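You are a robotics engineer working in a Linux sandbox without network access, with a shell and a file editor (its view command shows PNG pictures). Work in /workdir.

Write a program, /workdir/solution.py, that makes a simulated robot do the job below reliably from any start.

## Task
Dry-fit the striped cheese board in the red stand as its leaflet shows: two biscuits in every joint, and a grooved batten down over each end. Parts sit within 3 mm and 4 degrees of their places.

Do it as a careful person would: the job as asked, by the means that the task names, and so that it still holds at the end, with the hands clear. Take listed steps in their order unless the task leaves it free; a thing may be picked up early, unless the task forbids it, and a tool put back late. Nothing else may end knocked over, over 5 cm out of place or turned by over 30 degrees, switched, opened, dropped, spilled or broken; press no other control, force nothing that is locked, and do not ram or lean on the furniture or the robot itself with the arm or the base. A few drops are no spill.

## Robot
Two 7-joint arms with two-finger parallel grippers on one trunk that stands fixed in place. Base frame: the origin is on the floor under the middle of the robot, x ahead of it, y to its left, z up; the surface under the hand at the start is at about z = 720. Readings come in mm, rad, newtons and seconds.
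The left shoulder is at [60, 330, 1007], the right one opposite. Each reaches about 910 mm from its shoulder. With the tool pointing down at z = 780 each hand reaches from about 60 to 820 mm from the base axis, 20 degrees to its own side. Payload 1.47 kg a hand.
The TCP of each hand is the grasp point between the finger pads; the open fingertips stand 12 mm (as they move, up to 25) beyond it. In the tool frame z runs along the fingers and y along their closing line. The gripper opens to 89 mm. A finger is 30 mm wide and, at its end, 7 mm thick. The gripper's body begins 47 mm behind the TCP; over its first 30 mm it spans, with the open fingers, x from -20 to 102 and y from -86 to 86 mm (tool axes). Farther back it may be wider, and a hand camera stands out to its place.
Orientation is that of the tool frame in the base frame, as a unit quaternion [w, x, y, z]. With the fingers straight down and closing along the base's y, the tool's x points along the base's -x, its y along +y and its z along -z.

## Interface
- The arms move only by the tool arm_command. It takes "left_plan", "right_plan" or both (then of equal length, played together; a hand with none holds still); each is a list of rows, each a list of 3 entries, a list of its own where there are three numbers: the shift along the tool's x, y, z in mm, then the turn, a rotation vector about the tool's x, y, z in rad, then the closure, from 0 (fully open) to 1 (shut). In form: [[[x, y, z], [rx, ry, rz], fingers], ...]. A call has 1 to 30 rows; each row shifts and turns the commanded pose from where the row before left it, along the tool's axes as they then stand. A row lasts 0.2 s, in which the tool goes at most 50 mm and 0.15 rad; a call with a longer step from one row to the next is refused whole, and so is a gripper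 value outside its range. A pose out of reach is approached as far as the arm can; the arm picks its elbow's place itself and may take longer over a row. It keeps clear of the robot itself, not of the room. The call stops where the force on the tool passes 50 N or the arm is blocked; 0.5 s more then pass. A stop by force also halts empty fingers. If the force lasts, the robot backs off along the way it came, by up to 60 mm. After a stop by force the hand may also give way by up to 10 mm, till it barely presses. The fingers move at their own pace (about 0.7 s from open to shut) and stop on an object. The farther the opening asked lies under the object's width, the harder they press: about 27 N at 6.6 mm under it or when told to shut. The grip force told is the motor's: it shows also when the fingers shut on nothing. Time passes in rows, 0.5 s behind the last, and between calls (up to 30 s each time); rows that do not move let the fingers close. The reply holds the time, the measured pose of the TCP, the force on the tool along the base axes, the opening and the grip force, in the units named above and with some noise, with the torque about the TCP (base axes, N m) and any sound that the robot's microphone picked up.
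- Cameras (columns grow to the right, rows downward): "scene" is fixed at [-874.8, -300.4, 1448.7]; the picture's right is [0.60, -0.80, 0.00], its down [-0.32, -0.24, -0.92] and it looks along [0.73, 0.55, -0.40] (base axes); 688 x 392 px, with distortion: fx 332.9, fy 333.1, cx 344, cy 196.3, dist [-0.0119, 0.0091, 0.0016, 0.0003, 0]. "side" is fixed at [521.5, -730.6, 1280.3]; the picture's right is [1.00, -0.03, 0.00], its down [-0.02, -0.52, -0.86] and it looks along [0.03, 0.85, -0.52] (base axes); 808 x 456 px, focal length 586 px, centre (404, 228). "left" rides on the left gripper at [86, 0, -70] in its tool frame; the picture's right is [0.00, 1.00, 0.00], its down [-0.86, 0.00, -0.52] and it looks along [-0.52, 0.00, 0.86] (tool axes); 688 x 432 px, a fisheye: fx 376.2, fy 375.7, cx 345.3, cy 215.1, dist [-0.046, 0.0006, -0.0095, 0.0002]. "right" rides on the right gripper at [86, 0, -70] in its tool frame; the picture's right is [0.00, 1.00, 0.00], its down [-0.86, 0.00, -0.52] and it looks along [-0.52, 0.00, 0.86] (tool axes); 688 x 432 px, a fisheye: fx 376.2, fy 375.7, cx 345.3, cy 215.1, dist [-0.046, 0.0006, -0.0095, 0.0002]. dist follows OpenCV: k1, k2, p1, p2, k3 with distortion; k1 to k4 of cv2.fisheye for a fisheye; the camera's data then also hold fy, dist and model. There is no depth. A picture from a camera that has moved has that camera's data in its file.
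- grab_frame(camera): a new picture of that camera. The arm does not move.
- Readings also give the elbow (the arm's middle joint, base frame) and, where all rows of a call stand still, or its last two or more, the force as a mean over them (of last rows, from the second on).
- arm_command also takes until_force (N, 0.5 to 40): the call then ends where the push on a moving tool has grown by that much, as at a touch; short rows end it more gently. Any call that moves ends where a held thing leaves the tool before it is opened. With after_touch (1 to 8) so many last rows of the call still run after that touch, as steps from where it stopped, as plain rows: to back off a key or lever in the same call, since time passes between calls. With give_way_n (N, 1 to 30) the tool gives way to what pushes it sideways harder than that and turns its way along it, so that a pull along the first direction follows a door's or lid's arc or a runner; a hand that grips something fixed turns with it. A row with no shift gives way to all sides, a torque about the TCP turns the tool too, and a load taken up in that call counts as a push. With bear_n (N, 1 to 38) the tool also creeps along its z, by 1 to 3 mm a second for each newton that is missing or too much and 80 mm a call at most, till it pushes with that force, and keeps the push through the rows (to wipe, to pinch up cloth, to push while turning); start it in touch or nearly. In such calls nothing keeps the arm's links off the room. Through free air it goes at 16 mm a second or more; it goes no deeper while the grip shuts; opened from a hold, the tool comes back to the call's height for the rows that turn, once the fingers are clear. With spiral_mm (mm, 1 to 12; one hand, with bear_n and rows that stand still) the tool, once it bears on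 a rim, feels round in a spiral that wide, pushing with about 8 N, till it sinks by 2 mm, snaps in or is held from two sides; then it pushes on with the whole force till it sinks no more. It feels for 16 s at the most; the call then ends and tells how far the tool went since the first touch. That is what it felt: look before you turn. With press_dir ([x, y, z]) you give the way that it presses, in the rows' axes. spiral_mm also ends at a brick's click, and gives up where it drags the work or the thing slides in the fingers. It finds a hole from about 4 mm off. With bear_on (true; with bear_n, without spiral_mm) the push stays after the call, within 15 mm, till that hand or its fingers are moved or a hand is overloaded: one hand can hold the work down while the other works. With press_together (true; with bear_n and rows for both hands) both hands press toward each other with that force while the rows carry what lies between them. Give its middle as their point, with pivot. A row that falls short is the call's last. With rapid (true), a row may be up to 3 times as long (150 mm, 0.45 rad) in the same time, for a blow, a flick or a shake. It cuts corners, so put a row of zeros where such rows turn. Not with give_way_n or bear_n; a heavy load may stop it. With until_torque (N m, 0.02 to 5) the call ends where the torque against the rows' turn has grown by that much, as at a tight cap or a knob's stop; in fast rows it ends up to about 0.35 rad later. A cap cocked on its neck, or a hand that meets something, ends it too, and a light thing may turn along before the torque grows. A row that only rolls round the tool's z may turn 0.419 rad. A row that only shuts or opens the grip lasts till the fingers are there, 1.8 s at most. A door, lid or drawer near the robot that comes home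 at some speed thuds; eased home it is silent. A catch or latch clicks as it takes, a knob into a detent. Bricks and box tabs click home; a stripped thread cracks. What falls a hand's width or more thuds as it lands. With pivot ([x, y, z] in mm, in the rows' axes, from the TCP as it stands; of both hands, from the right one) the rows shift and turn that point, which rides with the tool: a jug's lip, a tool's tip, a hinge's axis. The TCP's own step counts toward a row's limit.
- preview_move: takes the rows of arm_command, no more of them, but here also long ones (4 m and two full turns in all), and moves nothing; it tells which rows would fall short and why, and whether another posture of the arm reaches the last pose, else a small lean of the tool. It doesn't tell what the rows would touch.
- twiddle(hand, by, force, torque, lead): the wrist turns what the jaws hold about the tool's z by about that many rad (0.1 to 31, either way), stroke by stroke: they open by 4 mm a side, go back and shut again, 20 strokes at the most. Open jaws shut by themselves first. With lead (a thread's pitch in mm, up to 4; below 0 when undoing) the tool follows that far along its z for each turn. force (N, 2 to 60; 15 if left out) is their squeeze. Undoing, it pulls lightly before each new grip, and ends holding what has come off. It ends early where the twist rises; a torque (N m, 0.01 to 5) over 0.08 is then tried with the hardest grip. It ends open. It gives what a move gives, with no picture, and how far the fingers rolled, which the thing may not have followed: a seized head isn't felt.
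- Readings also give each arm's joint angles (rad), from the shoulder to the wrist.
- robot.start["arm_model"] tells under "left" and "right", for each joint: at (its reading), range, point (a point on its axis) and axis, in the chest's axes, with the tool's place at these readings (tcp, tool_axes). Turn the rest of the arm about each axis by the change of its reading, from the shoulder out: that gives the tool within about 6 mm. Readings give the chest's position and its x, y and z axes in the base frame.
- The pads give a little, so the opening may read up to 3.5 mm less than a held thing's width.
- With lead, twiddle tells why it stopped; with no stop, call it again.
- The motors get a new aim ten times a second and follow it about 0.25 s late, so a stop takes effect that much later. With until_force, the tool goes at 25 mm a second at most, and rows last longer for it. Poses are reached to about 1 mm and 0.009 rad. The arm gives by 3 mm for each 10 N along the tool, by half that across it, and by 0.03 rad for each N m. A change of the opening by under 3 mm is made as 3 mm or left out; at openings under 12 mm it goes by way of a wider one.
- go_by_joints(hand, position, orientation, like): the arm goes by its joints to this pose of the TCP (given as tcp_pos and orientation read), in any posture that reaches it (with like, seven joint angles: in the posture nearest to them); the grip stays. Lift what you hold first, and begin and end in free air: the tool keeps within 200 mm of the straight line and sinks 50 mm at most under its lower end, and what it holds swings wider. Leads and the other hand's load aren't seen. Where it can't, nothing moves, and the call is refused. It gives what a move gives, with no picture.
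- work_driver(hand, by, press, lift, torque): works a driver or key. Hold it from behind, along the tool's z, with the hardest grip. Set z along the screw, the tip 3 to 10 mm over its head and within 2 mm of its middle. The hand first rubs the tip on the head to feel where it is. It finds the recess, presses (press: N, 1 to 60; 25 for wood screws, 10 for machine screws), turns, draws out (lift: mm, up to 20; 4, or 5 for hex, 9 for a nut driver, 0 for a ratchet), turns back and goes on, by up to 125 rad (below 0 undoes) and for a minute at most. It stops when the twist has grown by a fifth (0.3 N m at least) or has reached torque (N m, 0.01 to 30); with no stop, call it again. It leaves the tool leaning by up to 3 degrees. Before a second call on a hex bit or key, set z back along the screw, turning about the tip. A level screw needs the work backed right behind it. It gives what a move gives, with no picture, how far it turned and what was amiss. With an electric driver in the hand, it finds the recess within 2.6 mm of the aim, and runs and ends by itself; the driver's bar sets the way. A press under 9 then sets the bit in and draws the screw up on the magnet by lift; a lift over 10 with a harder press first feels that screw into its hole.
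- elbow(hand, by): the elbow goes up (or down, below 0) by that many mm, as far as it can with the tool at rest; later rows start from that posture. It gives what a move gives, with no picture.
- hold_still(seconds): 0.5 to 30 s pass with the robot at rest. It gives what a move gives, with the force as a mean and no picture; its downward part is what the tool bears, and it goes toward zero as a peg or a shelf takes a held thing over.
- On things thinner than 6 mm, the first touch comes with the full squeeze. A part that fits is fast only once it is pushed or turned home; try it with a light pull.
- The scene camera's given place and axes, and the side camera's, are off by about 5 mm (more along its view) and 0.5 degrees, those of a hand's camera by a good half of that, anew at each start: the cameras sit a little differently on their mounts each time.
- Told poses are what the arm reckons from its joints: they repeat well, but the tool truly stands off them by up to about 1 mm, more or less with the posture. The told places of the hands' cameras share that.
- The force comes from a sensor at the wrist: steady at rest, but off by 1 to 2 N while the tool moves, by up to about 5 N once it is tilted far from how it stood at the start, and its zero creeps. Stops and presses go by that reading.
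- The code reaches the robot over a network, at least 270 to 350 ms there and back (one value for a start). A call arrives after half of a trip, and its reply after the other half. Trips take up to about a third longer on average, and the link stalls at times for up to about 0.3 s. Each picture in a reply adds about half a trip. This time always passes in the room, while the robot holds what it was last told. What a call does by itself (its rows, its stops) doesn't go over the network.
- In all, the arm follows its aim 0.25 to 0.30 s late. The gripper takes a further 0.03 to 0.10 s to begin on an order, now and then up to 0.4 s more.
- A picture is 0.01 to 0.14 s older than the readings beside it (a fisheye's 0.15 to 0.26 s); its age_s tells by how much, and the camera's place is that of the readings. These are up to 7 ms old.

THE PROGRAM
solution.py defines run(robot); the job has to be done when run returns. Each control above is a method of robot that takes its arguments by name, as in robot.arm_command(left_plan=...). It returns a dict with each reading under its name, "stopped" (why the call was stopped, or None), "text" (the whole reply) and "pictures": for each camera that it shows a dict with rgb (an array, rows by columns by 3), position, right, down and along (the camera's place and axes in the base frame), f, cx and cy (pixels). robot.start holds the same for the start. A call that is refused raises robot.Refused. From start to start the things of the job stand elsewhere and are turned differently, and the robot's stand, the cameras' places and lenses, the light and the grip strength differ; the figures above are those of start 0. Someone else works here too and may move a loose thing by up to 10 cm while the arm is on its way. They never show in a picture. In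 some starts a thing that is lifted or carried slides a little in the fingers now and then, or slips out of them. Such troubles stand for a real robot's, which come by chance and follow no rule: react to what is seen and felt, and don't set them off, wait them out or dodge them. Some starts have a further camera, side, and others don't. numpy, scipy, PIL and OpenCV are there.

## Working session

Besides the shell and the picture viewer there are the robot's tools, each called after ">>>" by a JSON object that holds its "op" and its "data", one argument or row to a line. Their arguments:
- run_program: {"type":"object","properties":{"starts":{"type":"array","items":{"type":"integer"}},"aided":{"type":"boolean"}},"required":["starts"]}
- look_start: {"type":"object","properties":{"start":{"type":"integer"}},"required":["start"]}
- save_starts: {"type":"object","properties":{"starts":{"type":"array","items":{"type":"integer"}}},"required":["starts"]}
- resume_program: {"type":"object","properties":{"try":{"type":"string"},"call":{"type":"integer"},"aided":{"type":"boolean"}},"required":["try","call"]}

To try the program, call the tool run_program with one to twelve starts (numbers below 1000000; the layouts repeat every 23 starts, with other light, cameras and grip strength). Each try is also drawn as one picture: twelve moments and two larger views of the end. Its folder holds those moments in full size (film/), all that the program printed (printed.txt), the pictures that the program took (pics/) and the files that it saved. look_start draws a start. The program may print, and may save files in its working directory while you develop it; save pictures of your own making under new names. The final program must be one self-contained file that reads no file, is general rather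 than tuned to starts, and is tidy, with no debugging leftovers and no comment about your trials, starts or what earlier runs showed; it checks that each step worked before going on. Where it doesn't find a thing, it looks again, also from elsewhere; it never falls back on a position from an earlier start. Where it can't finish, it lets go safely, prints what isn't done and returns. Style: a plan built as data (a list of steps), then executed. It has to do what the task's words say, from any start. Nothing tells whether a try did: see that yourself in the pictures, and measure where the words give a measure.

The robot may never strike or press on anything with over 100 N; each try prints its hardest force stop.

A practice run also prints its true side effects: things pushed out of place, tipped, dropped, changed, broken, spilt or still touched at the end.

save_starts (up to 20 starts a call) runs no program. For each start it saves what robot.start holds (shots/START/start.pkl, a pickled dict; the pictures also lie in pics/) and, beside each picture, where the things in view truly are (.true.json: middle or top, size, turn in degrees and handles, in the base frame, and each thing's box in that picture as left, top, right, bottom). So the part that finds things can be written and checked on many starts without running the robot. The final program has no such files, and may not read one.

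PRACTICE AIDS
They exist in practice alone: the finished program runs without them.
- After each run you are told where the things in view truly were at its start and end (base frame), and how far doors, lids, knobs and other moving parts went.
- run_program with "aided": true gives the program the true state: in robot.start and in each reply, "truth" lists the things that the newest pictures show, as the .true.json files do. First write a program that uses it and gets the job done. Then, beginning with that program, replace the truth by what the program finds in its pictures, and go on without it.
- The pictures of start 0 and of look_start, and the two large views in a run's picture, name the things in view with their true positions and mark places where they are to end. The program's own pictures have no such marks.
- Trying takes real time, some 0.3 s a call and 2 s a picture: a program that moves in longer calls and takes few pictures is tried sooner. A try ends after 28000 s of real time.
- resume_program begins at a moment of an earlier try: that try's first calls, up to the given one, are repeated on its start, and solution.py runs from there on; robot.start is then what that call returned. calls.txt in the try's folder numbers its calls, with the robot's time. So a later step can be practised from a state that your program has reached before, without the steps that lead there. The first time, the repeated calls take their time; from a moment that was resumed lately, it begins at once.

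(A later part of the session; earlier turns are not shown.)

```bash
cd /workdir && cat src/28_arm.py src/30_hand.py src/40_plan.py
```

```text
# ---------------------------------------------------------------- the arm's joints

SHOULDER = np.array([60.0, 330.0, 1007.0])
WRIST_BEHIND, WRIST_OFFSET = 247.0, 76.0
EASY_STRETCH, MOST_STRETCH = 625.0, 643.0  # from the shoulder to the wrist joint; the arm is straight at 650


class Arm:
    """A model of the arm that foresees which posture a move of the tool leads to."""

    def __init__(self, start, side):
        model, chest = start["arm_model"][side], Pose(start["chest position"], np.transpose(start["chest axes"]))
        self.at, self.limits = np.array(model["at"]), np.array(model["range"])
        self.points, self.axes = chest.to_base(model["point"]), np.array(model["axis"]) @ chest.R.T
        self.tool = chest * Pose(model["tcp"], np.transpose(model["tool_axes"]))

    def place(self, joints):
        """The tool's pose, and a point on each joint's axis and its direction."""
        frame, points, axes = Pose(), [], []
        for point, axis, R in zip(self.points, self.axes, turn(self.axes * (joints - self.at)[:, None])):
            points.append(frame.to_base(point))
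            axes.append(frame.R @ axis)
            frame = frame * Pose(point - R @ point, R)
        return frame * self.tool, np.array(points), np.array(axes)

    def follow(self, joints, poses):
        """The posture in which the least joint motion through the poses ends; None if it gets cramped on the way."""
        for goal in poses:
            for _ in range(12):
                tool, points, axes = self.place(joints)
                error = np.concatenate([goal.p - tool.p, 300.0 * turn_between(tool.R, goal.R)])
                if np.linalg.norm(error) < 2.0:
                    break
                jacobian = np.vstack([np.cross(axes, tool.p - points).T, 300.0 * axes.T])
                step = jacobian.T @ np.linalg.solve(jacobian @ jacobian.T + 25.0 * np.eye(6), error)
                joints = joints + step / max(1.0, np.abs(step).max() / 0.2)
            else:
                return None
            elbow_low = points[3, 2] < (points[0, 2] + points[5, 2]) / 2 + 20.0
            if elbow_low or np.any(np.abs(joints - self.limits.mean(1)) > np.ptp(self.limits, axis=1) / 2 - 0.15):
                return None
        return joints


# ---------------------------------------------------------------- moving a hand

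FINGERS_DOWN = np.diag([1.0, -1.0, -1.0])
ROW_SHIFT, ROW_TURN, MOST_ROWS = 42.0, 0.14, 30
WIDE_BERTH = 15.0
REST_POSTURE = np.array([-0.1, 0.0, -0.1, 2.02, 0.0, 0.89, -0.2])  # the upper arm stands upright
FRESH_POSTURES = np.array([[-0.1, -0.3, -0.1, 2.15, 0.0, 0.89, -0.2], [0.7, -0.4, -0.9, 2.15, -0.3, 0.9, 0.0],
                           [-0.9, -0.4, 0.7, 2.15, 0.3, 0.9, -0.4]])  # elbow up, out and in


class Mishap(Exception):
    """Something went otherwise than planned; the step may be tried again."""


def orientation(azimuth, pitch, lean):
    """Fingers down and the camera toward the azimuth; then pitched sideways, and leant to point under the camera."""
    return Rotation.from_euler("ZXY", [azimuth, pitch, -lean]).as_matrix() @ FINGERS_DOWN


def stance_of(tool, azimuth_near):
    """A tool pose as position, azimuth, pitch and lean."""
    azimuth, pitch, lean = Rotation.from_matrix(tool.R @ FINGERS_DOWN).as_euler("ZXY")
    return np.array([*tool.p, azimuth_near + math.remainder(azimuth - azimuth_near, math.tau), pitch, -lean])


def between_pads(pose):
    """A pose in tool axes, centred and squared as the closing fingers leave it."""
    across = pose.R[:, np.abs(pose.R[1]).argmax()]
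    return Pose(pose.p * [1, 0, 1], turn(np.cross(across * np.sign(across[1]), [0, 1, 0])) @ pose.R)


class Hull:
    """Points over the gripper and its load, in tool axes, each with the room that it needs."""

    def __init__(self, opening, load=None):
        fingers = finger_boxes(opening)
        groups = [(fingers[:4], 6.0, 1.5), (fingers[4:], 14.0, 4.0), (BODY, 22.0, 6.0), ([load.box] if load else [], 8.0, 1.0)]
        clouds = [(box.points(spacing), room) for boxes, spacing, room in groups for box in boxes]
        self.points = np.concatenate([points for points, _ in clouds])
        self.room = np.concatenate([np.full(len(points), room) for points, room in clouds])


class Hand:
    """One arm with its gripper and camera."""

    def __init__(self, robot, side):
        self.robot, self.side = robot, side
        self.mirror = 1.0 if side == "left" else -1.0
        self.shoulder = SHOULDER * [1, self.mirror, 1]
        self.arm, self.mount = Arm(robot.start, side), NOMINAL_MOUNT
        self.rest = self.arm.place(REST_POSTURE)[0]
        self.closure, self.load, self.grip_width, self.origin = 0.0, None, 0.0, None
        self.read(robot.start)
        self.aim = self.tool
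        self.azimuth = stance_of(self.tool, self.mirror * self.joints[6])[3]

    def read(self, reply):
        w, x, y, z = reply[self.side + "_orientation"]
        self.tool = Pose(reply[self.side + "_tcp_pos"], Rotation.from_quat([x, y, z, w]).as_matrix())
        self.force = np.array(reply[self.side + "_ft_force"])
        self.opening = reply[self.side + "_gripper_width"]
        self.joints = np.array(reply[self.side + "_joint angles"])
        self.stopped = reply["stopped"]

    # Room and reach

    def stretch(self, tool):
        wrist = tool.to_local(self.shoulder) + [0, 0, WRIST_BEHIND]
        return math.hypot(math.hypot(wrist[0], wrist[1]) - WRIST_OFFSET, wrist[2])

    def within_reach(self, tool):
        """The pose, drawn in toward the shoulder as far as it has to be."""
        while self.stretch(tool) > MOST_STRETCH:
            inward = (self.shoulder - tool.to_base([0, 0, -WRIST_BEHIND])) * [1, 1, 0.2]
            tool = tool.shifted(2.0 * inward / np.linalg.norm(inward))
        return tool

    def clearance(self, tool, hull, obstacles):
        """The least room to spare between the bench or an obstacle and the gripper, its load or the forearm."""
        wrist = tool.to_base([0, 0, -WRIST_BEHIND])
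        points = np.concatenate([tool.to_base(hull.points), wrist + np.outer([0.1, 0.2, 0.3], self.shoulder - wrist)])
        room = np.concatenate([hull.room, [55.0] * 3])
        least = min(WIDE_BERTH, np.min(points[:, 2] - room) - BENCH_Z)
        for box in obstacles:
            near = np.abs(points - box.pose.p).max(1) < np.linalg.norm(box.half) + room + WIDE_BERTH
            if near.any():
                least = min(least, np.min(box.distance(points[near]) - room[near]))
        return least

    def boxes(self):
        """The gripper as an obstacle for the other hand."""
        return [box.carried(self.tool) for box in BODY + finger_boxes(self.opening)]

    # Moves

    def play(self, poses, step=ROW_SHIFT, **options):
        """Takes the tool through the poses. A pose given twice makes it stand still for a row."""
        rows = []
        for pose in poses:
            start, spin = self.aim, Rotation.from_matrix(self.aim.R.T @ pose.R).as_rotvec()
            count = max(1, math.ceil(max(np.linalg.norm(pose.p - start.p) / step, np.linalg.norm(spin) / ROW_TURN)))
            for k in range(1, count + 1):
                rows.append([self.aim.to_local(self.aim.p + (pose.p - start.p) / count).tolist(),
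                             (spin / count).tolist(), self.closure])
                self.aim = Pose(start.p + (pose.p - start.p) * k / count, start.R @ turn(spin * k / count))
            self.azimuth = stance_of(pose, self.azimuth)[3]
        for first in range(0, len(rows), MOST_ROWS):
            self.read(self.robot.arm_command(**{self.side + "_plan": rows[first:first + MOST_ROWS]}, **options))
            if self.stopped:
                break
        if self.stopped or self.miss(self.aim) > 5.0:
            self.aim = self.tool
        self.check_load()

    def miss(self, goal):
        """How far the fingers, or the ends of a stave in them, are from where they should be."""
        return np.linalg.norm(goal.p - self.tool.p) + 60.0 * np.linalg.norm(turn_between(goal.R, self.tool.R))

    def check_load(self):
        if self.load and self.closure == 1.0 and self.opening < 0.5 * self.grip_width:
            name, self.load = self.load.kind.name, None
            raise Mishap(f"the {name} has left the {self.side} hand")

    def routes(self, start, end):
        """Ways between two stances, two poses to a row: straight, or up, across and down at growing heights."""
        ways = [[start, end]]
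        for lift in (0, 30, 60, 100, 150, 210):
            height = max(start[2], end[2]) + lift
            ways.append([start, *[np.where(np.arange(6) == 2, height, s) for s in (start, end)], end])
        for way in ways:
            legs = []
            for a, b in zip(way, way[1:]):
                rows = max(np.linalg.norm(b[:3] - a[:3]) / ROW_SHIFT, np.linalg.norm(b[3:] - a[3:]) / ROW_TURN)
                if rows > 1e-3:
                    stances = np.linspace(a, b, 2 * math.ceil(rows * 1.02) + 1)[1:]
                    legs.append([self.within_reach(Pose(s[:3], orientation(*s[3:]))) for s in stances])
            yield legs

    def way(self, start, azimuth, goal, obstacles):
        """The rows of the lowest way between two poses that gives the obstacles a wide berth."""
        hull = Hull(self.opening, self.load)
        ends = [(end.p, self.clearance(end, hull, obstacles)) for end in (start, goal)]
        best, best_spare = None, -np.inf
        for legs in self.routes(stance_of(start, azimuth), stance_of(goal, -0.4 * self.mirror)):
            spare = 0.0
            for pose in itertools.chain(*legs):
                wanted = min(WIDE_BERTH, *[room + 0.3 * np.linalg.norm(pose.p - p) for p, room in ends]) - 1.0
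                room = self.clearance(pose, hull, obstacles)
                spare = min(spare, room - wanted if room > min(0.0, ends[0][1] - 0.5) else -np.inf)
                if spare <= best_spare:
                    break
            if spare > best_spare:
                best, best_spare = legs, spare
            if spare == 0.0:
                break
        if best is None:
            raise Mishap(f"the {self.side} hand has no clear way")
        return [pose for leg in best for pose in (*leg[1::2], leg[-1])] + [goal]

    def ease(self, joints, poses):
        """0 if the arm gets cramped on its way through the poses, 1 if it does on its way back to rest, else 2."""
        joints = self.arm.follow(joints, poses)
        if joints is None:
            return 0
        home = next(self.routes(stance_of(poses[-1], -0.4 * self.mirror), stance_of(self.rest, 0.0)))
        joints = self.arm.follow(joints, itertools.chain(*home))
        return 1 if joints is None or joints[5] < 0 else 2

    def travel(self, goal, obstacles, then=()):
        """Goes to a pose, from which it can then go through further ones. Where the arm would get cramped, it first
        takes a fresh posture."""
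        goal = self.within_reach(goal)
        way, fresh = self.way(self.aim, self.azimuth, goal, obstacles), None
        best = self.ease(self.joints, [*way, *then])
        for posture in FRESH_POSTURES:
            if best < 2:
                ease = self.ease(posture, [*self.way(self.arm.place(posture)[0], 0.0, goal, obstacles), *then])
                best, fresh = (ease, posture) if ease > best else (best, fresh)
        if fresh is not None:
            self.take_posture(fresh, obstacles)
            way = self.way(self.aim, self.azimuth, goal, obstacles)
        self.play(way)
        if self.miss(goal) > 6.0:
            raise Mishap(f"the {self.side} hand did not arrive ({self.stopped or 'out of reach'})")

    def retire(self, obstacles):
        self.play(self.way(self.aim, self.azimuth, self.rest, obstacles))

    def take_posture(self, joints, obstacles):
        """Unwinds the arm, by way of its rest. If the robot finds no way from there, the arm stays as it is."""
        self.retire(obstacles)
        tool = self.arm.place(joints)[0]
        x, y, z, w = Rotation.from_matrix(tool.R).as_quat().tolist()
        with contextlib.suppress(self.robot.Refused):
            self.read(self.robot.elbow(hand=self.side, by=100.0))
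            self.read(self.robot.go_by_joints(hand=self.side, position=tool.p.tolist(), orientation=[w, x, y, z],
                                              like=joints.tolist()))
            self.aim = tool if self.miss(tool) < 5.0 else self.tool
        self.check_load()

    def settle(self, goal, away, tolerance=0.7):
        """Goes to a nearby pose closely. Tiny moves stall in the joints, so each correction backs away first."""
        self.play([goal] * 3)
        for _ in range(2):
            if self.miss(goal) > tolerance:
                self.aim = self.tool
                self.play([goal.shifted(away * 10.0), goal, goal, goal])

    def feel(self, goal, force, step=4.0):
        """Goes to a pose slowly, and stops at a touch."""
        self.play([goal], step, until_force=force)
        return bool(self.stopped)

    def open(self, opening, wait=True):
        """Sets the opening, now or during the next move."""
        self.closure, self.load = 1.0 - min(opening / FULL_OPENING, 1.0), None
        if wait and abs(self.opening - opening) > 2.0:
            self.play([self.aim])

    def shut(self, part, width):
        """Grips a part, given in the base frame, across this width."""
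        self.closure = 1.0
        self.play([self.aim])
        if not -3.5 < self.opening - width < 2.0 or self.opening < 1.5:
            raise Mishap(f"the {self.side} hand did not get the {part.kind.name} (opening {self.opening:.1f})")
        self.load, self.grip_width = Part(part.kind, between_pads(self.tool.inverse() * part.pose)), width

    def held(self):
        return self.load.carried(self.tool)

    # Pictures

    def look_from(self, tool, obstacles, then=()):
        """A view from this tool pose, or from as far above it as there is room."""
        hull = Hull(self.opening, self.load)
        poses = (self.within_reach(tool.raised(height)) for height in range(0, 100, 8))
        self.travel(next((pose for pose in poses if self.clearance(pose, hull, obstacles) > 3.0), tool), obstacles, then)
        return self.view()

    def picture(self):
        return self.robot.grab_frame(camera=self.side)["pictures"][self.side]

    def view(self, picture=None, tool=None):
        """A new view, or that of a picture taken earlier from this tool pose."""
        picture, tool = picture or self.picture(), tool or self.tool
        return View(picture, tool * self.mount).behind([box.grown(0.7).carried(tool) for box in finger_boxes(self.opening)])


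# ---------------------------------------------------------------- choosing grips

SIDES = [Pose(R=np.round(R)) for R in Rotation.create_group("O").as_matrix()]
FINGER_ROOM = 6.0  # between each open finger and the part
LIFT = 35.0
TIPPED = (0, 8, -8, 15, -15, 22, -22)  # degrees by which the fingers may tip a stave on the bench as they shut
EASED = (0, 1, -1, 2, -2, 3, -3, 4, -4)  # degrees by which a part may be tilted on its way into a joint


@dataclass(eq=False)
class Grip:
    hand: Hand
    tool: Pose  # in the part's axes
    width: float
    depth: float
    cost: float


@dataclass(eq=False)
class Hold:
    """A grip on a part in one pose, which may be tilted from its resting pose for the arm to reach it."""
    grip: Grip
    part: Part
    tilt: float
    lift: float
    cost: float

    def tool(self, height=0.0):
        return (tilted(self.part, self.tilt) * self.grip.tool).shifted(way_up(self.part, self.tilt) * height)

    @property
    def opening(self):
        return self.grip.width + 2 * FINGER_ROOM + self.part.free * STAVE[2] * abs(math.sin(math.radians(self.tilt)))

    def is_clear(self, obstacles):
        hull = Hull(self.opening)
        return all(self.grip.hand.clearance(self.tool(height), hull, obstacles) >= 0
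                   for height in np.linspace(0, self.lift, 4))


def tilted(part, degrees):
    """A part's pose when it is tilted about the edge by which it rests or enters its joint."""
    if not degrees:
        return part.pose
    half, angle = part.kind.shape.half, math.radians(degrees)
    pivot, R = np.array([half[0] - 4.0, 0, -half[2]]), turn(np.eye(3)[part.kind.slack_axis] * angle)
    return part.pose * Pose(pivot - R @ pivot + UP * half[1] * abs(math.sin(angle)), R)


def way_up(part, degrees):
    """The direction in which a part is lifted: one that the fingers have tipped on the bench goes the way it leans."""
    return turn(part.pose.R[:, 0] * math.radians(degrees)) @ UP if part.free else UP


def side_grips(hands, kind, side, leans, spots):
    """Grips from the side that is the z of this frame, with the camera toward its x."""
    half = np.abs(side.R.T) @ kind.shape.half
    body = np.concatenate([box.points(10.0) for box in BODY[:3]])
    for (i, lean), (j, (along, depth)) in itertools.product(enumerate(np.radians(leans)), enumerate(spots)):
        R = orientation(0, 0, lean)
        tips = np.array([along, 0, half[2] - depth + FINGER_WIDTH / 2 * abs(math.sin(lean))])
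        tool = Pose(tips - FINGER_REACH * R[:, 2], R)
        _, down, ahead = (tool * NOMINAL_MOUNT).to_local(half * [1, 0, 1])
        if Box(Pose(), half).distance(tool.to_base(body)).min() > 5.0:
            cost = i + j + 4.0 * (abs(down) > 0.58 * ahead)
            yield from (Grip(hand, side * tool, 2 * half[1], depth, cost) for hand in hands)


def fitting_grips(hands, kind):
    """The grips with which a part can go into the board."""
    return [grip for twin in Part(kind, Pose()).twins() for grip in side_grips(hands, kind, twin, kind.leans, kind.spots)]


def carrying_grips(hands, part):
    """Grips from above on a part as it rests."""
    grips = []
    for side in SIDES:
        half = np.abs(side.R.T) @ part.kind.shape.half
        if (part.pose * side).R[2, 2] > 0.7 and half[1] < 20.0:
            spots = [(-share * half[0], min(19.0, 2 * half[2] - 2.0)) for share in ((0, 0.35, 0.7) if half[0] > 50 else (0,))]
            grips += side_grips(hands, part.kind, side, (25, 12, 38, 0), spots)
    return grips


def holds(grips, parts, tilts, lift):
    """The ways in which these grips reach a part in one of these poses, straight up from it too; cheapest first."""
    found = []
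    for part, tilt in itertools.product(parts, tilts):
        pose, rise = tilted(part, tilt), way_up(part, tilt) * lift
        for grip in grips:
            hand, tool = grip.hand, pose * grip.tool
            if tool.R[2, 2] < -0.3:
                stretch = max(hand.stretch(tool), hand.stretch(tool.shifted(rise)))
                if stretch <= MOST_STRETCH:
                    twist = abs(math.remainder(tool.yaw + 0.8 * hand.mirror, math.tau))
                    across = -hand.mirror * tool.p[1] / 200.0
                    strain = max(0.0, stretch - EASY_STRETCH) / 5.0 + max(0.0, twist - 1.0) + max(0.0, across)
                    found.append(Hold(grip, part, tilt, lift, strain + abs(tilt) * (0.25 if part.free else 3.0)))
    return sorted(found, key=lambda hold: hold.cost)


def taking_holds(grips, part):
    on_edge = part.kind.slack_axis == 0 and abs(part.pose.R[2, 2]) > 0.9
    return holds(grips, [part], (TIPPED if part.free else EASED) if on_edge else (0,), LIFT)


def fitting_holds(grips, place):
    return holds(grips, [Part(place.kind, pose) for pose in place.twins()], EASED, place.kind.travel + 6.0)


@dataclass
class Transfer:
    take: Hold
    put: Hold

    @property
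    def cost(self):
        return self.take.grip.cost + self.take.cost + self.put.cost


def cheapest_transfer(takes, puts, obstacles):
    """The cheapest pair of holds with the same grip that both keep clear."""
    by_grip, clear = {}, functools.cache(lambda hold: hold.is_clear(obstacles))
    for put in puts:
        by_grip.setdefault(put.grip, []).append(put)
    transfers = [Transfer(take, put) for take in takes for put in by_grip.get(take.grip, ())]
    return next((t for t in sorted(transfers, key=lambda t: t.cost) if clear(t.take) and clear(t.put)), None)


def plan_fitting(hands, part, place, obstacles):
    """How one hand brings a part from where it is to its place in the board, if any can."""
    grips = fitting_grips(hands, part.kind)
    return cheapest_transfer(taking_holds(grips, part), fitting_holds(grips, place), obstacles)


def free_spots(bare, obstacles, kind):
    """Places on the bare bench where a part could stand, each with the room round it."""
    grid = PlanView.grid(BENCH_Z)
    free = bare & ~np.any([box.distance(grid + UP * (box.pose.p[2] - BENCH_Z)) < 0 for box in obstacles], axis=0)
    room = distance_transform_edt(free) * PlanView.PITCH
    outline = kind.shape.box(Pose()).points(20.0)
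    nudges = np.array(list(itertools.product(range(0, 40, 10), range(0, 50, 10))))
    for yaw, *corner in itertools.product(np.radians(range(0, 360, 30)), range(500, 680, 40), range(-300, 450, 50)):
        points = (corner + nudges)[:, None] + Pose.level(np.zeros(3), yaw).to_base(outline)[:, :2]
        rooms = map_coordinates(room, ((points - PlanView.place(0, 0)) / PlanView.PITCH).T, order=0).min(0)
        if rooms.max() > 16.0:
            middle = [*(corner + nudges[rooms.argmax()]), BENCH_Z + kind.shape.half[2]]
            yield Part(kind, Pose.level(middle, yaw), free=True), rooms.max()


def best_grips(candidates, obstacles, count=3):
    """A few cheap, clear holds for each hand and way round."""
    groups = {}
    for hold in sorted(candidates, key=lambda hold: hold.grip.cost + hold.cost):
        group = groups.setdefault((hold.grip.hand, *np.sign(np.round(hold.grip.tool.R[:, 1]))), {})
        if len(group) < count and hold.grip not in group and hold.is_clear(obstacles):
            group[hold.grip] = hold
    return [hold for group in groups.values() for hold in group.values()]


def plan_setting_aside(takes, place, spots, hands, obstacles, later_obstacles):
    """How a part gets to one of these spots on the bench, from where it can later go to its place."""
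    fits = best_grips(fitting_holds(fitting_grips(hands, place.kind), place), later_obstacles)
    options = []
    for spot, room in spots:
        downs = [Transfer(take, put) for take in takes for put in holds([take.grip], [spot], (0,), LIFT)]
        ups = [Transfer(take, fit) for fit in fits for take in holds([fit.grip], [spot], (0,), LIFT)]
        if downs and ups:
            down, up = min(downs, key=lambda t: t.cost), min(ups, key=lambda t: t.cost)
            options.append((down.cost + up.cost + max(0.0, 60.0 - room) / 8.0, down, up))
    return next((down for _, down, up in sorted(options, key=lambda option: option[0])
                 if down.put.is_clear(obstacles) and up.take.is_clear(later_obstacles)), None)
```

```bash
cd /workdir && cat src/50_job.py && cat dev/h.py && cat dev/build.sh
```

```text
# ---------------------------------------------------------------- the job

# Where the hands look from: x, y, z and lean in degrees. The later rounds are for what the first doesn't show.
SURVEY_ROUNDS = [{"left": [(580, 400, 1020, 42), (580, 170, 1020, 42)], "right": [(580, -350, 1020, 42), (580, -120, 1020, 42)]},
                 {"left": [(690, 330, 1010, 36), (520, 60, 980, 30)], "right": [(690, -250, 1040, 36), (520, -250, 980, 30)]}]
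SIDE_STEP = np.array([-45.0, 0.0, 0.0])  # toward the robot, to see past a held part
SEARCH = ((0, 0), (0, 0.8), (0, -0.8), (0, 1.6), (0, -1.6))  # along and across the board, where a part doesn't go in
BATTEN_SEARCH = (*SEARCH[:3], (1.2, 0), (-1.2, 0), *SEARCH[3:], (1.2, 1), (1.2, -1))
BATTEN_STAND_OFF = 2.5
FOLLOW = 0.4  # the share of its offset across the board that a stave passes on to the next
TOLERANCE = {STAVE_SHAPE: 1.6, BISCUIT_SHAPE: 2.3, BATTEN_SHAPE: 2.2}  # beyond which a part is set right
ATTEMPTS = 5


def eased(hand, part):
    """The tool pose that brings the held part to this pose, tilted no more than the arm's reach asks for."""
    tools = [tilted(part, tilt) * hand.load.pose.inverse() for tilt in EASED]
    return next((tool for tool in tools if hand.stretch(tool) <= MOST_STRETCH), min(tools, key=hand.stretch))


def looking_at(hand, R, point, distance):
    """The tool pose of this orientation from which the camera looks straight at a point."""
    camera = Pose(R=R) * hand.mount
    return Pose(point - camera.to_base([0, 0, distance]), R)


class Job:
    def __init__(self, robot):
        self.hands = [Hand(robot, side) for side in ("left", "right")]
        self.steps = leaflet_steps()
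        self.stand, self.rack, self.holder = None, None, None
        self.bare = np.zeros((len(PlanView.X), len(PlanView.Y)), bool)
        self.loose = []
        self.fitted = {}  # for each step done, its part as seen, in the stand's axes
        self.put_in = {}  # for each step whose part has gone in, the hold by which it did
        self.active = None

    # The scene

    def board(self, without=None):
        """The parts that have been put in."""
        return [self.fitted.get(step, step.part).carried(self.stand) for step in self.put_in if step is not without]

    def open_steps(self):
        return [step for step in self.steps if step not in self.fitted]

    def fixtures(self):
        return [box for box in (self.stand and STAND_SHAPE.box(self.stand), self.rack, self.holder) if box]

    def obstacles(self, without=None):
        """Everything on the bench but a loose part or that of a step."""
        return self.fixtures() + [part.box for part in self.loose + self.board(without) if part is not without]

    def use(self, hand):
        """Makes room for this hand."""
        if self.active not in (None, hand):
            self.active.retire(self.obstacles())
        self.active = hand

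    def get_ready(self):
        for hand in self.hands:
            hand.retire(self.obstacles())

    def overview(self, hand, stations):
        """Views of the bench from above. The first ones also show where the camera sits on the hand."""
        self.use(hand)
        hand.open(FULL_OPENING)
        shots = []
        for *point, lean in stations:
            hand.travel(Pose(point, orientation(0, 0, math.radians(lean))), self.obstacles())
            shots.append((hand.picture(), hand.tool))
        if hand.mount is NOMINAL_MOUNT:
            mount, share = calibrate_mount([picture for picture, _ in shots])
            if share < 0.5:
                raise Mishap(f"the {hand.side} camera does not show the fingers clearly")
            hand.mount = mount
        return [hand.view(*shot).behind([part.box for part in self.board()]) for shot in shots]

    def survey(self):
        """Finds the stand and the parts that are not in it yet. If any is missing, it looks again from elsewhere."""
        views, wanted = [], [step.part.kind for step in self.open_steps()]
        for stations in SURVEY_ROUNDS:
            for hand in sorted(self.hands, key=lambda hand: hand is not self.active):
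                views += self.overview(hand, stations[hand.side])
            survey = Survey(views)
            self.stand, self.rack = self.stand or survey.stand(), self.rack or survey.rack()
            if self.stand and self.rack:
                self.loose = survey.parts(wanted, self.rack, self.holder, [part.box for part in self.board()])
                if len(self.loose) == len(wanted):
                    break
        if not (self.stand and self.rack):
            raise Mishap("the stand or the biscuit rack is not to be seen")
        self.holder = self.holder or holder_of([part for part in self.loose if part.kind is GROOVED_BATTEN])
        self.bare |= survey.bare
        for part in self.loose:
            self.bare |= part.free & (part.box.distance(PlanView.grid(part.pose.p[2])) < 30)

    def recover(self):
        """After a mishap: empties the hand, draws it back and finds all parts anew."""
        self.clear_hand()
        self.survey()

    def clear_hand(self):
        hand = self.active
        if hand and hand.load:
            self.put_back(hand)
        elif hand:
            hand.open(hand.opening + 2 * FINGER_ROOM if hand.closure == 1.0 and hand.opening > 1.0 else hand.opening)
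            hand.play([hand.within_reach(hand.aim.raised(70.0))], 20.0)

    # Taking a part

    def sight(self, view, part):
        """Where a resting part is in a close picture."""
        if part.kind is GROOVED_BATTEN:
            return locate_standing_batten([view], part.pose.p, 6.0)
        shift = (min(25.0, part.kind.shape.half[0] / 3), 7.0, 7.0)
        return locate_resting([view], part.kind.shape, part.pose, shift, 0.08, part.floor)

    def look_before_taking(self, hold):
        """Looks at the part from above its grip, and tells whether it is near enough to where it was thought to be."""
        hand, part = hold.grip.hand, hold.part
        self.use(hand)
        hand.open(hold.opening, wait=False)
        top = part.pose.p + UP * (part.box.corners()[:, 2].max() - part.pose.p[2])
        distance = 205.0 if part.kind.shape is STAVE_SHAPE else 165.0
        view = hand.look_from(looking_at(hand, hold.tool().R, top, distance), self.obstacles(), [hold.tool(LIFT), hold.tool()])
        pose, share = self.sight(view, part)
        if share < 0.45:
            raise Mishap(f"the {part.kind.name} is not where it was seen")
        turned, part.pose = np.linalg.norm(turn_between(part.pose.R, pose.R)), squared(pose, part.pose.p[2])
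        return turned < 0.15

    def take(self, hold):
        """Goes over the part, makes sure that it is still there, grips it and lifts it."""
        hand, part = hold.grip.hand, hold.part
        above = hold.tool(hold.grip.depth + 8.0)
        hand.travel(above, self.obstacles())
        pose, share = locate_resting([hand.view()], part.kind.shape, part.pose, 5.0, 0.04, part.floor, whole=False)
        if share < 0.3 or np.linalg.norm((pose.p - part.pose.p)[:2]) > 4.0:
            raise Mishap(f"the {part.kind.name} has been moved")
        self.grasp(hold)
        self.loose.remove(part)
        hand.origin = hold
        hand.play([hand.aim.shifted(way_up(part, hold.tilt) * hold.lift)], 12.0)

    def grasp(self, hold):
        hand, part = hold.grip.hand, hold.part
        if hand.feel(hold.tool(), 5.0):
            raise Mishap(f"the {hand.side} hand met something on its way down to the {part.kind.name}")
        hand.shut(Part(part.kind, tilted(part, hold.tilt)), hold.grip.width)

    def fetch(self, part, plan):
        """Plans a transfer of a part, looks at the part, plans again if need be, and takes it."""
        for _ in range(3):
            transfer = plan()
            if transfer is None:
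                return None
            if self.look_before_taking(transfer.take):
                self.take(transfer.take)
                return transfer
        raise Mishap(f"the looks at the {part.kind.name} disagree")

    def let_go(self, hand, depth):
        hand.open(hand.grip_width + 2 * FINGER_ROOM)
        hand.play([hand.aim.raised(depth + 12.0)], 20.0)

    # Setting a part aside

    def obstacles_at(self, step, without):
        """What will be in the way when it is this step's turn."""
        earlier = self.steps[:self.steps.index(step)]
        due = {other.part.kind for other in earlier} - {other.part.kind for other in self.steps[len(earlier):]}
        return (self.fixtures() + [other.part.carried(self.stand).box.grown([0, 6, 0]) for other in earlier]
                + [part.box for part in self.loose if part is not without and part.kind not in due])

    def plan_aside(self, takes, part, step):
        obstacles = self.obstacles(part)
        return plan_setting_aside(takes, step.part.carried(self.stand), free_spots(self.bare, obstacles, part.kind),
                                  self.hands, obstacles, self.obstacles_at(step, part))

    def set_aside(self, part, step):
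        """Stands a part on the bench where it can be taken up for its step."""
        def plan():
            grips = fitting_grips(self.hands, part.kind) + carrying_grips(self.hands, part)
            return self.plan_aside(best_grips(taking_holds(grips, part), self.obstacles(part)), part, step)

        transfer = self.fetch(part, plan)
        return transfer and self.set_down(transfer.put)

    def set_down(self, hold, height=15.0):
        hand, spot = hold.grip.hand, hold.part
        tool = tilted(spot, hold.tilt) * hand.load.pose.inverse()
        hand.travel(tool.raised(height), self.obstacles(), [tool])
        hand.feel(tool.raised(-6.0), 3.0, 2.0)
        moved = Part(spot.kind, squared(hand.held().pose, spot.pose.p[2]), free=True)
        self.loose.append(moved)
        self.let_go(hand, hold.grip.depth)
        return moved

    def put_back(self, hand):
        """Puts a held biscuit back in the rack, and another part on the bench."""
        hold, kind = hand.origin, hand.load.kind
        hand.play([hand.within_reach(hand.aim.raised(min(kind.travel + 20.0, 1100.0 - hand.aim.p[2])))], 12.0)
        if kind is OVAL_BISCUIT:
            hand.travel(eased(hand, Part(kind, hold.part.pose.raised(30.0))), self.obstacles())
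            self.search(hand, hold.part, 26.0, SEARCH)
            return self.let_go(hand, hold.grip.depth)
        grip = Grip(hand, hand.load.pose.inverse(), hold.grip.width, hold.grip.depth, 0.0)
        step = next(step for step in self.open_steps() if step.part.kind is kind)
        transfer = self.plan_aside([Hold(grip, hand.held(), 0, 0.0, 0.0)], hand.load, step)
        if transfer is None and not hold.part.free:
            raise Mishap(f"there is no room to put the {kind.name} down")
        self.set_down(transfer.put if transfer else hold, 45.0)

    def stave_steps(self):
        """Each loose stave with the step that it is meant for: of two alike, the harder one to get goes first."""
        pairs, left = [], sorted(self.loose, key=lambda part: -part.pose.p[0])
        for step in self.steps:
            part = next((part for part in left if part.kind is step.part.kind), None)
            if step not in self.fitted and part and part.kind.shape is STAVE_SHAPE:
                pairs.append((part, step))
                left.remove(part)
        return pairs

    def bring_out_staves(self):
        """Moves the staves that the rising board would shut in."""
        for part, step in self.stave_steps()[1:]:
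            if not plan_fitting(self.hands, part, step.part.carried(self.stand), self.obstacles_at(step, part)):
                self.set_aside(part, step)

    # Fitting a part

    def stand_in(self, view):
        """The stand's pose as this picture shows it."""
        view = view.behind([part.box for part in self.board()])
        pose, share = locate_top([view], STAND_SHAPE, self.stand, 4.0, 0.015, whole=False)
        return squared(pose, self.stand.p[2]) if share > 0.4 else self.stand

    def seat_in(self, view, step):
        """The stand's axes as the joint for this step has them in this picture. A biscuit goes by the stave under it;
        a stave does so in part, to keep the board from wandering off the stand's middle."""
        staves = [part.pose for part in self.fitted.values() if part.kind.shape is STAVE_SHAPE]
        if not staves or step.part.kind is GROOVED_BATTEN:
            return self.stand_in(view)
        top, expected = staves[-1], self.stand * staves[-1]
        pose, share = locate_top([view], STAVE_SHAPE, expected, 5.0, 0.025, whole=False)
        if share < 0.4:
            raise Mishap("the board is not to be seen clearly")
        follow = 1.0 if step.part.kind is OVAL_BISCUIT else FOLLOW
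        return squared(pose, expected.p[2]) * top.inverse() * Pose.level([0, follow * top.p[1], 0], follow * top.yaw)

    def take_aim(self, hold, step):
        """Looks at the held part and the board together. Returns the part at its place, as seen."""
        hand, kind, pose = hold.grip.hand, hold.part.kind, hold.part.pose
        beside = SIDE_STEP + UP * (kind.travel + 14.0)
        if kind is OVAL_BISCUIT:
            back = -hold.tool().R[:, 2] @ self.stand.R[:, 0]
            beside = UP * 55.0 + self.stand.R[:, 0] * (math.copysign(SLOT_OFFSET, back) - step.part.pose.p[0])
        way_in = [eased(hand, Part(kind, pose.raised(height))) for height in np.linspace(kind.travel + 4.0, 0, 3)]
        view = hand.look_from(pose.shifted(beside) * hand.load.pose.inverse(), self.obstacles(), way_in)
        expected = hand.held().pose
        seen, share = locate_held(view, kind.shape, expected)
        if share > 0.4:
            hand.load.pose = between_pads(hand.tool.inverse() * seen)
        if share <= 0.4 or (kind is GROOVED_BATTEN and np.linalg.norm(seen.p - expected.p) > 4.0):
            raise Mishap(f"the {kind.name} has slid in the fingers")
        return hold.part.carried(self.seat_in(view.behind([hand.held().box.grown(1.5)]), step) * self.stand.inverse())

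    def lower(self, hand, goal, start, end, force):
        """Lowers the held part, feeling its way, between two heights over a pose. Returns the height it got to."""
        hand.settle(eased(hand, Part(goal.kind, goal.pose.raised(start))), UP)
        hand.feel(eased(hand, Part(goal.kind, goal.pose.raised(end))), force, 2.0 if start - end < 30 else 5.0)
        return hand.held().pose.p[2] - goal.pose.p[2]

    def search(self, hand, goal, start, nudges):
        """Lowers the held part onto a pose, and tries a little beside it while it stops short."""
        for along, across in nudges:
            height = self.lower(hand, Part(goal.kind, goal.pose * Pose([along, across, 0])), start, -6.0, goal.kind.push)
            if height < 4.0:
                return True
            start = min(start, height + 5.0)
        return False

    def seat(self, hand, goal):
        """Puts the held part into its joint. A batten slides down a little off the board and closes up at the foot."""
        kind, start = goal.kind, goal.kind.travel + 4.0
        if kind is not GROOVED_BATTEN:
            return self.search(hand, goal, start, SEARCH)
        foot = POCKET_DEPTH + 4.0
        for k, (_, across) in enumerate(SEARCH):
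            off = Part(kind, goal.pose * Pose([-BATTEN_STAND_OFF - 0.5 * k, across, 0]))
            height = self.lower(hand, off, start, foot, kind.push)
            if height < foot + 3.0:
                return self.search(hand, goal, foot, BATTEN_SEARCH)
            start = height + 5.0
        return False

    def see_fitted(self, step, aside):
        """Looks at a part that has been put in. Returns its pose and its place as seen, or None."""
        hold = self.put_in[step]
        hand, kind, meant = hold.grip.hand, hold.part.kind, hold.part
        top = meant.pose.raised(kind.shape.half[2]).p
        tool = looking_at(hand, hold.tool().R, top, 215.0 if kind.shape is STAVE_SHAPE else 170.0)
        view = hand.look_from(tool.shifted(SIDE_STEP * aside), self.obstacles())
        axes = self.seat_in(view.behind([meant.box]), step) if kind is OVAL_BISCUIT else self.stand_in(view)
        place = axes * self.stand.inverse() * meant.pose
        if kind is OVAL_BISCUIT:
            pose, share = locate([view], kind.shape, place, [4, 0.6, 0, 0, 0, 0], [3, 0.4, 0.7, 0.02, 0.02, 0.004], place.p[2] - 1.0)
        else:
            pose, share = locate_top([view], kind.shape, place, (8.0, 4.0, 4.0), 0.03)
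        return (squared(pose, place.p[2]), place) if share > 0.4 else None

    def check(self, step):
        """Makes sure that a part sits in its place, and sets it right where two looks show that it doesn't."""
        hold, kind = self.put_in[step], step.part.kind
        self.use(hold.grip.hand)
        hold.grip.hand.open(hold.grip.width + 2 * FINGER_ROOM, wait=False)
        for tries_left in (2, 1, 0):
            looks = []
            for aside in (2.0, 1.0, 1.5) if kind is OVAL_BISCUIT else (0.0, 1.0, 0.5):
                look = self.see_fitted(step, aside) if len(looks) < 2 else None
                if look:
                    seen, place = look
                    offset, twist = (seen.p - place.p) @ self.stand.R, turn_between(place.R, seen.R)
                    if abs(offset[0]) < (TOLERANCE[kind.shape] if tries_left else 3.0):
                        self.fitted[step] = Part(kind, Pose(step.part.pose.p + offset, turn(twist) @ step.part.pose.R))
                        return
                    looks.append((Part(kind, seen), offset[0]))
            if not looks or not tries_left:
                break
            self.set_right(step, *looks[0])
        raise Mishap(f"the {kind.name} is not seen in its place")

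    def set_right(self, step, part, offset):
        """Takes hold of a part in the board again and moves it back along the board by its offset."""
        hold = Hold(self.put_in[step].grip, part, self.put_in[step].tilt, 0.0, 0.0)
        hand = hold.grip.hand
        hand.travel(hold.tool(hold.grip.depth + 8.0), self.obstacles(step))
        self.grasp(hold)
        hand.play([hand.aim.raised(4.0)])
        self.lower(hand, Part(part.kind, part.pose.shifted(-offset * self.stand.R[:, 0])), 4.0, -6.0, part.kind.push)
        self.let_go(hand, hold.grip.depth)

    def fetch_for(self, step):
        """Gets a part for this step into a hand that can fit it."""
        kind, place = step.part.kind, step.part.carried(self.stand)
        parts = [part for part in self.loose if part.kind is kind]
        parts.sort(key=lambda part: part.pose.p[0] * (1 if kind is GROOVED_BATTEN else -1))
        if not parts:
            raise Mishap(f"no {kind.name} is to be seen")
        transfer = None
        for part in parts:
            transfer = transfer or self.fetch(part, lambda: plan_fitting(self.hands, part, place, self.obstacles(part)))
        if transfer is None:
            part = self.set_aside(parts[0], step)
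            transfer = part and self.fetch(part, lambda: plan_fitting(self.hands, part, place, self.obstacles(part)))
        if transfer is None:
            raise Mishap(f"no hand can fit the {kind.name}")
        return transfer.put

    def insert(self, step):
        """Fetches a part for this step and puts it in."""
        if step.part.kind.shape is STAVE_SHAPE:
            self.bring_out_staves()
        hold = self.fetch_for(step)
        hand, kind = hold.grip.hand, step.part.kind
        for _ in range(2):
            goal = self.take_aim(hold, step)
            if self.seat(hand, goal):
                self.put_in[step] = hold
                return self.let_go(hand, hold.grip.depth)
            hand.play([eased(hand, Part(kind, goal.pose.raised(kind.travel + 10.0)))], 12.0)
        raise Mishap(f"the {kind.name} does not go in")

    def fit(self, step):
        """Does a step and checks it. A part that went in counts as fallen out again if none is missing on the bench."""
        kind = step.part.kind
        if [part.kind for part in self.loose].count(kind) == [other.part.kind for other in self.open_steps()].count(kind):
            self.put_in.pop(step, None)
        if step not in self.put_in:
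            self.insert(step)
        self.check(step)


def run(robot):
    job = Job(robot)
    plan = [("bring the hands to the bench", job.get_ready),
            ("find the parts", job.survey),
            *[(f"fit {step.name}", functools.partial(job.fit, step)) for step in job.steps],
            ("see that the first batten has stayed in its place", functools.partial(job.check, job.steps[-2])),
            ("take the hands away", job.get_ready)]
    for done, (name, action) in enumerate(plan):
        for attempt in range(ATTEMPTS):
            try:
                if attempt:
                    job.recover()
                action()
                break
            except (Mishap, robot.Refused) as trouble:
                print(f"{name}: {trouble}")
        else:
            for last_action in (job.clear_hand, job.get_ready):
                with contextlib.suppress(Mishap, robot.Refused):
                    last_action()
            print("Not done: " + "; ".join(name for name, _ in plan[done:]))
            return
    print("The board is dry-fitted.")


# ======== dev harness: logging only
import pickle as _pk, time as _time, traceback as _tb
np.set_printoptions(precision=1,suppress=True,linewidth=200)
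_LOG=None; _N={'call':0,'pic':0,'t':0.0,'img':0}; _FITS=[]; _TR={}
def _log(*a):
    print('%4d %6.1f'%(_N['call'],_N['t']),*a,file=_LOG,flush=True)
def _d(pose,ref):
    d=ref.inverse()*pose; return 'd%s r%s'%(d.p,(1000*Rotation.from_matrix(d.R).as_rotvec()).round())
class _Robot:
    def __init__(s,r): s._r=r; s.start=r.start; s.Refused=r.Refused
    def __getattr__(s,name):
        f=getattr(s._r,name)
        def g(**k):
            d=f(**k); _N['call']+=1; _N['t']=d.get('time_s',_N['t'])
            if name=='grab_frame':
                _N['pic']=_N['call']; _N['truth']=d.get('truth'); _TR[_N['call']]=d.get('truth')
            if d.get('stopped') or 'ound' in d['text'] : _log('   !',name,{a:b for a,b in k.items() if 'plan' not in a},str(d.get('stopped'))[:70],[l for l in d['text'].split('\n') if 'ound' in l])
            return d
        return g
def _wrap(obj,name,after=None,before=None):
    f=obj[name] if isinstance(obj,dict) else getattr(obj,name)
    def g(*a,**k):
        if before: before(*a,**k)
        try: r=f(*a,**k)
        except Mishap as e:
            if not getattr(e,'seen',0): _log('   MISHAP in',name,e); e.seen=1
            raise
        if after: after(r,*a,**k)
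        return r
    if isinstance(obj,dict): obj[name]=g
    else: setattr(obj,name,g)
_SH={id(STAND_SHAPE):'stand',id(STAVE_SHAPE):'stave',id(BISCUIT_SHAPE):'biscuit',id(BATTEN_SHAPE):'batten',id(BATTEN_END):'batten'}
def _after_locate(r,views,shape,guess,slack,leeway,floor=BENCH_Z+2,whole=True):
    if _N.get('quiet'): return
    v=views[0]
    T=_N.get('truth') or []; T=T.get('things',T) if isinstance(T,dict) else T
    T=sorted([t for t in T if isinstance(t,dict) and _SH[id(shape)] in t.get('name','') and 'centre' in t],key=lambda t:np.linalg.norm(t['centre']-r[0].p))
    tr=' TRUE%s err%s yaw%s tilt%s'%(np.array(T[0]['centre']).astype(int),r[0].p-T[0]['centre'],T[0].get('yaw'),T[0].get('tilt')) if T else ''
    _log('      fit',_SH[id(shape)],'pic',getattr(v,'n',None),_d(r[0],guess),'q%.2f'%r[1],tr)
    _FITS.append(dict(n=getattr(v,'n',None),cam=(v.camera.p,v.camera.R),clear=cv2.imencode('.png',np.minimum(v.clear/2,255).astype(np.uint8))[1],shape=_SH[id(shape)],guess=(guess.p,guess.R),pose=(r[0].p,r[0].R),q=r[1],slack=slack,leeway=leeway,floor=floor))
_wrap(globals(),'locate',_after_locate)
def _tag(r,h,*a,**k): r.n=_N['pic']
_wrap(Hand,'view',_tag)
def _st(t):
    s=stance_of(t,0); return '%s az%d pi%d le%d'%(s[:3],*np.degrees(s[3:]).round())
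_wrap(Hand,'travel',lambda r,h,goal,*a,**k:_log('    travel',h.side,_st(h.tool),'miss %.1f'%h.miss(h.aim),'q',h.joints))
_wrap(Hand,'settle',lambda r,h,goal,*a,**k:_log('    settle',h.tool.p-goal.p,'miss %.1f'%h.miss(goal),'f',h.force))
_wrap(Hand,'feel',lambda r,h,goal,*a,**k:_log('    feel',r,h.tool.p-goal.p,'f',h.force,'w',h.opening))
_wrap(Hand,'shut',lambda r,h,*a,**k:_log('    shut w',h.opening,'f',h.force,'err',h.tool.p-h.aim.p))
_wrap(Hand,'play')
_wrap(Hand,'take_posture',lambda r,h,like,o:_log('    posture',h.side,h.joints,'like',like))
_wrap(Job,'lower',lambda r,*a,**k:_log('   lower -> %.1f'%r))
_wrap(Job,'see_fitted',lambda r,j,*a,**k:_log('   check',r and (r[0].p-r[1].p)@j.stand.R))
_wrap(Job,'check'); _wrap(Job,'put_back',None,lambda j,h:_log('PUTBACK'))
_wrap(Job,'recover',None,lambda j:_log('RECOVER',j.active.side,_st(j.active.tool),'w',j.active.opening))
_wrap(Job,'take_aim',lambda r,j,hold,step:_log('   aim',(r.pose.p-hold.part.pose.p)@j.stand.R,'%.0f'%(1000*turn_between(hold.part.pose.R,r.pose.R)[2])))
_wrap(Job,'fit',None,lambda j,step:_log('STEP',step.name))
_wrap(Job,'set_aside',None,lambda j,part,step:_log('ASIDE',part.kind.name,part.pose.p))
_wrap(Job,'take',None,lambda j,hold:_log('  take',hold.part.kind.name,hold.part.pose.p,'yaw %.1f'%np.degrees(hold.part.pose.yaw),hold.grip.hand.side,'tilt',hold.tilt))
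def _sv(r,j):
    _N['quiet']=0; _log('SURVEY stand',j.stand.p,'%.1f'%np.degrees(j.stand.yaw),[(p.kind.name[:3],p.pose.p.round().tolist(),round(np.degrees(p.pose.yaw))) for p in j.loose])
_wrap(Job,'survey',_sv,lambda j:_N.update(quiet=1))
_run=run
def run(robot):
    global _LOG
    _LOG=open('log.txt','w')
    try: _run(_Robot(robot))
    except Exception: _log(_tb.format_exc()); print(_tb.format_exc()[-600:])
    print('calls',_N['call'],'t',_N['t'])
    _pk.dump(_FITS,open('fits.pkl','wb')); _pk.dump(_TR,open('truth.pkl','wb'))
#!/bin/bash
# dev/build.sh [harness.py]
cd /workdir; cat src/*.py > solution.py; for f in "$@"; do cat $f >> solution.py; done; python3 -c "exec(open('solution.py').read())"
```

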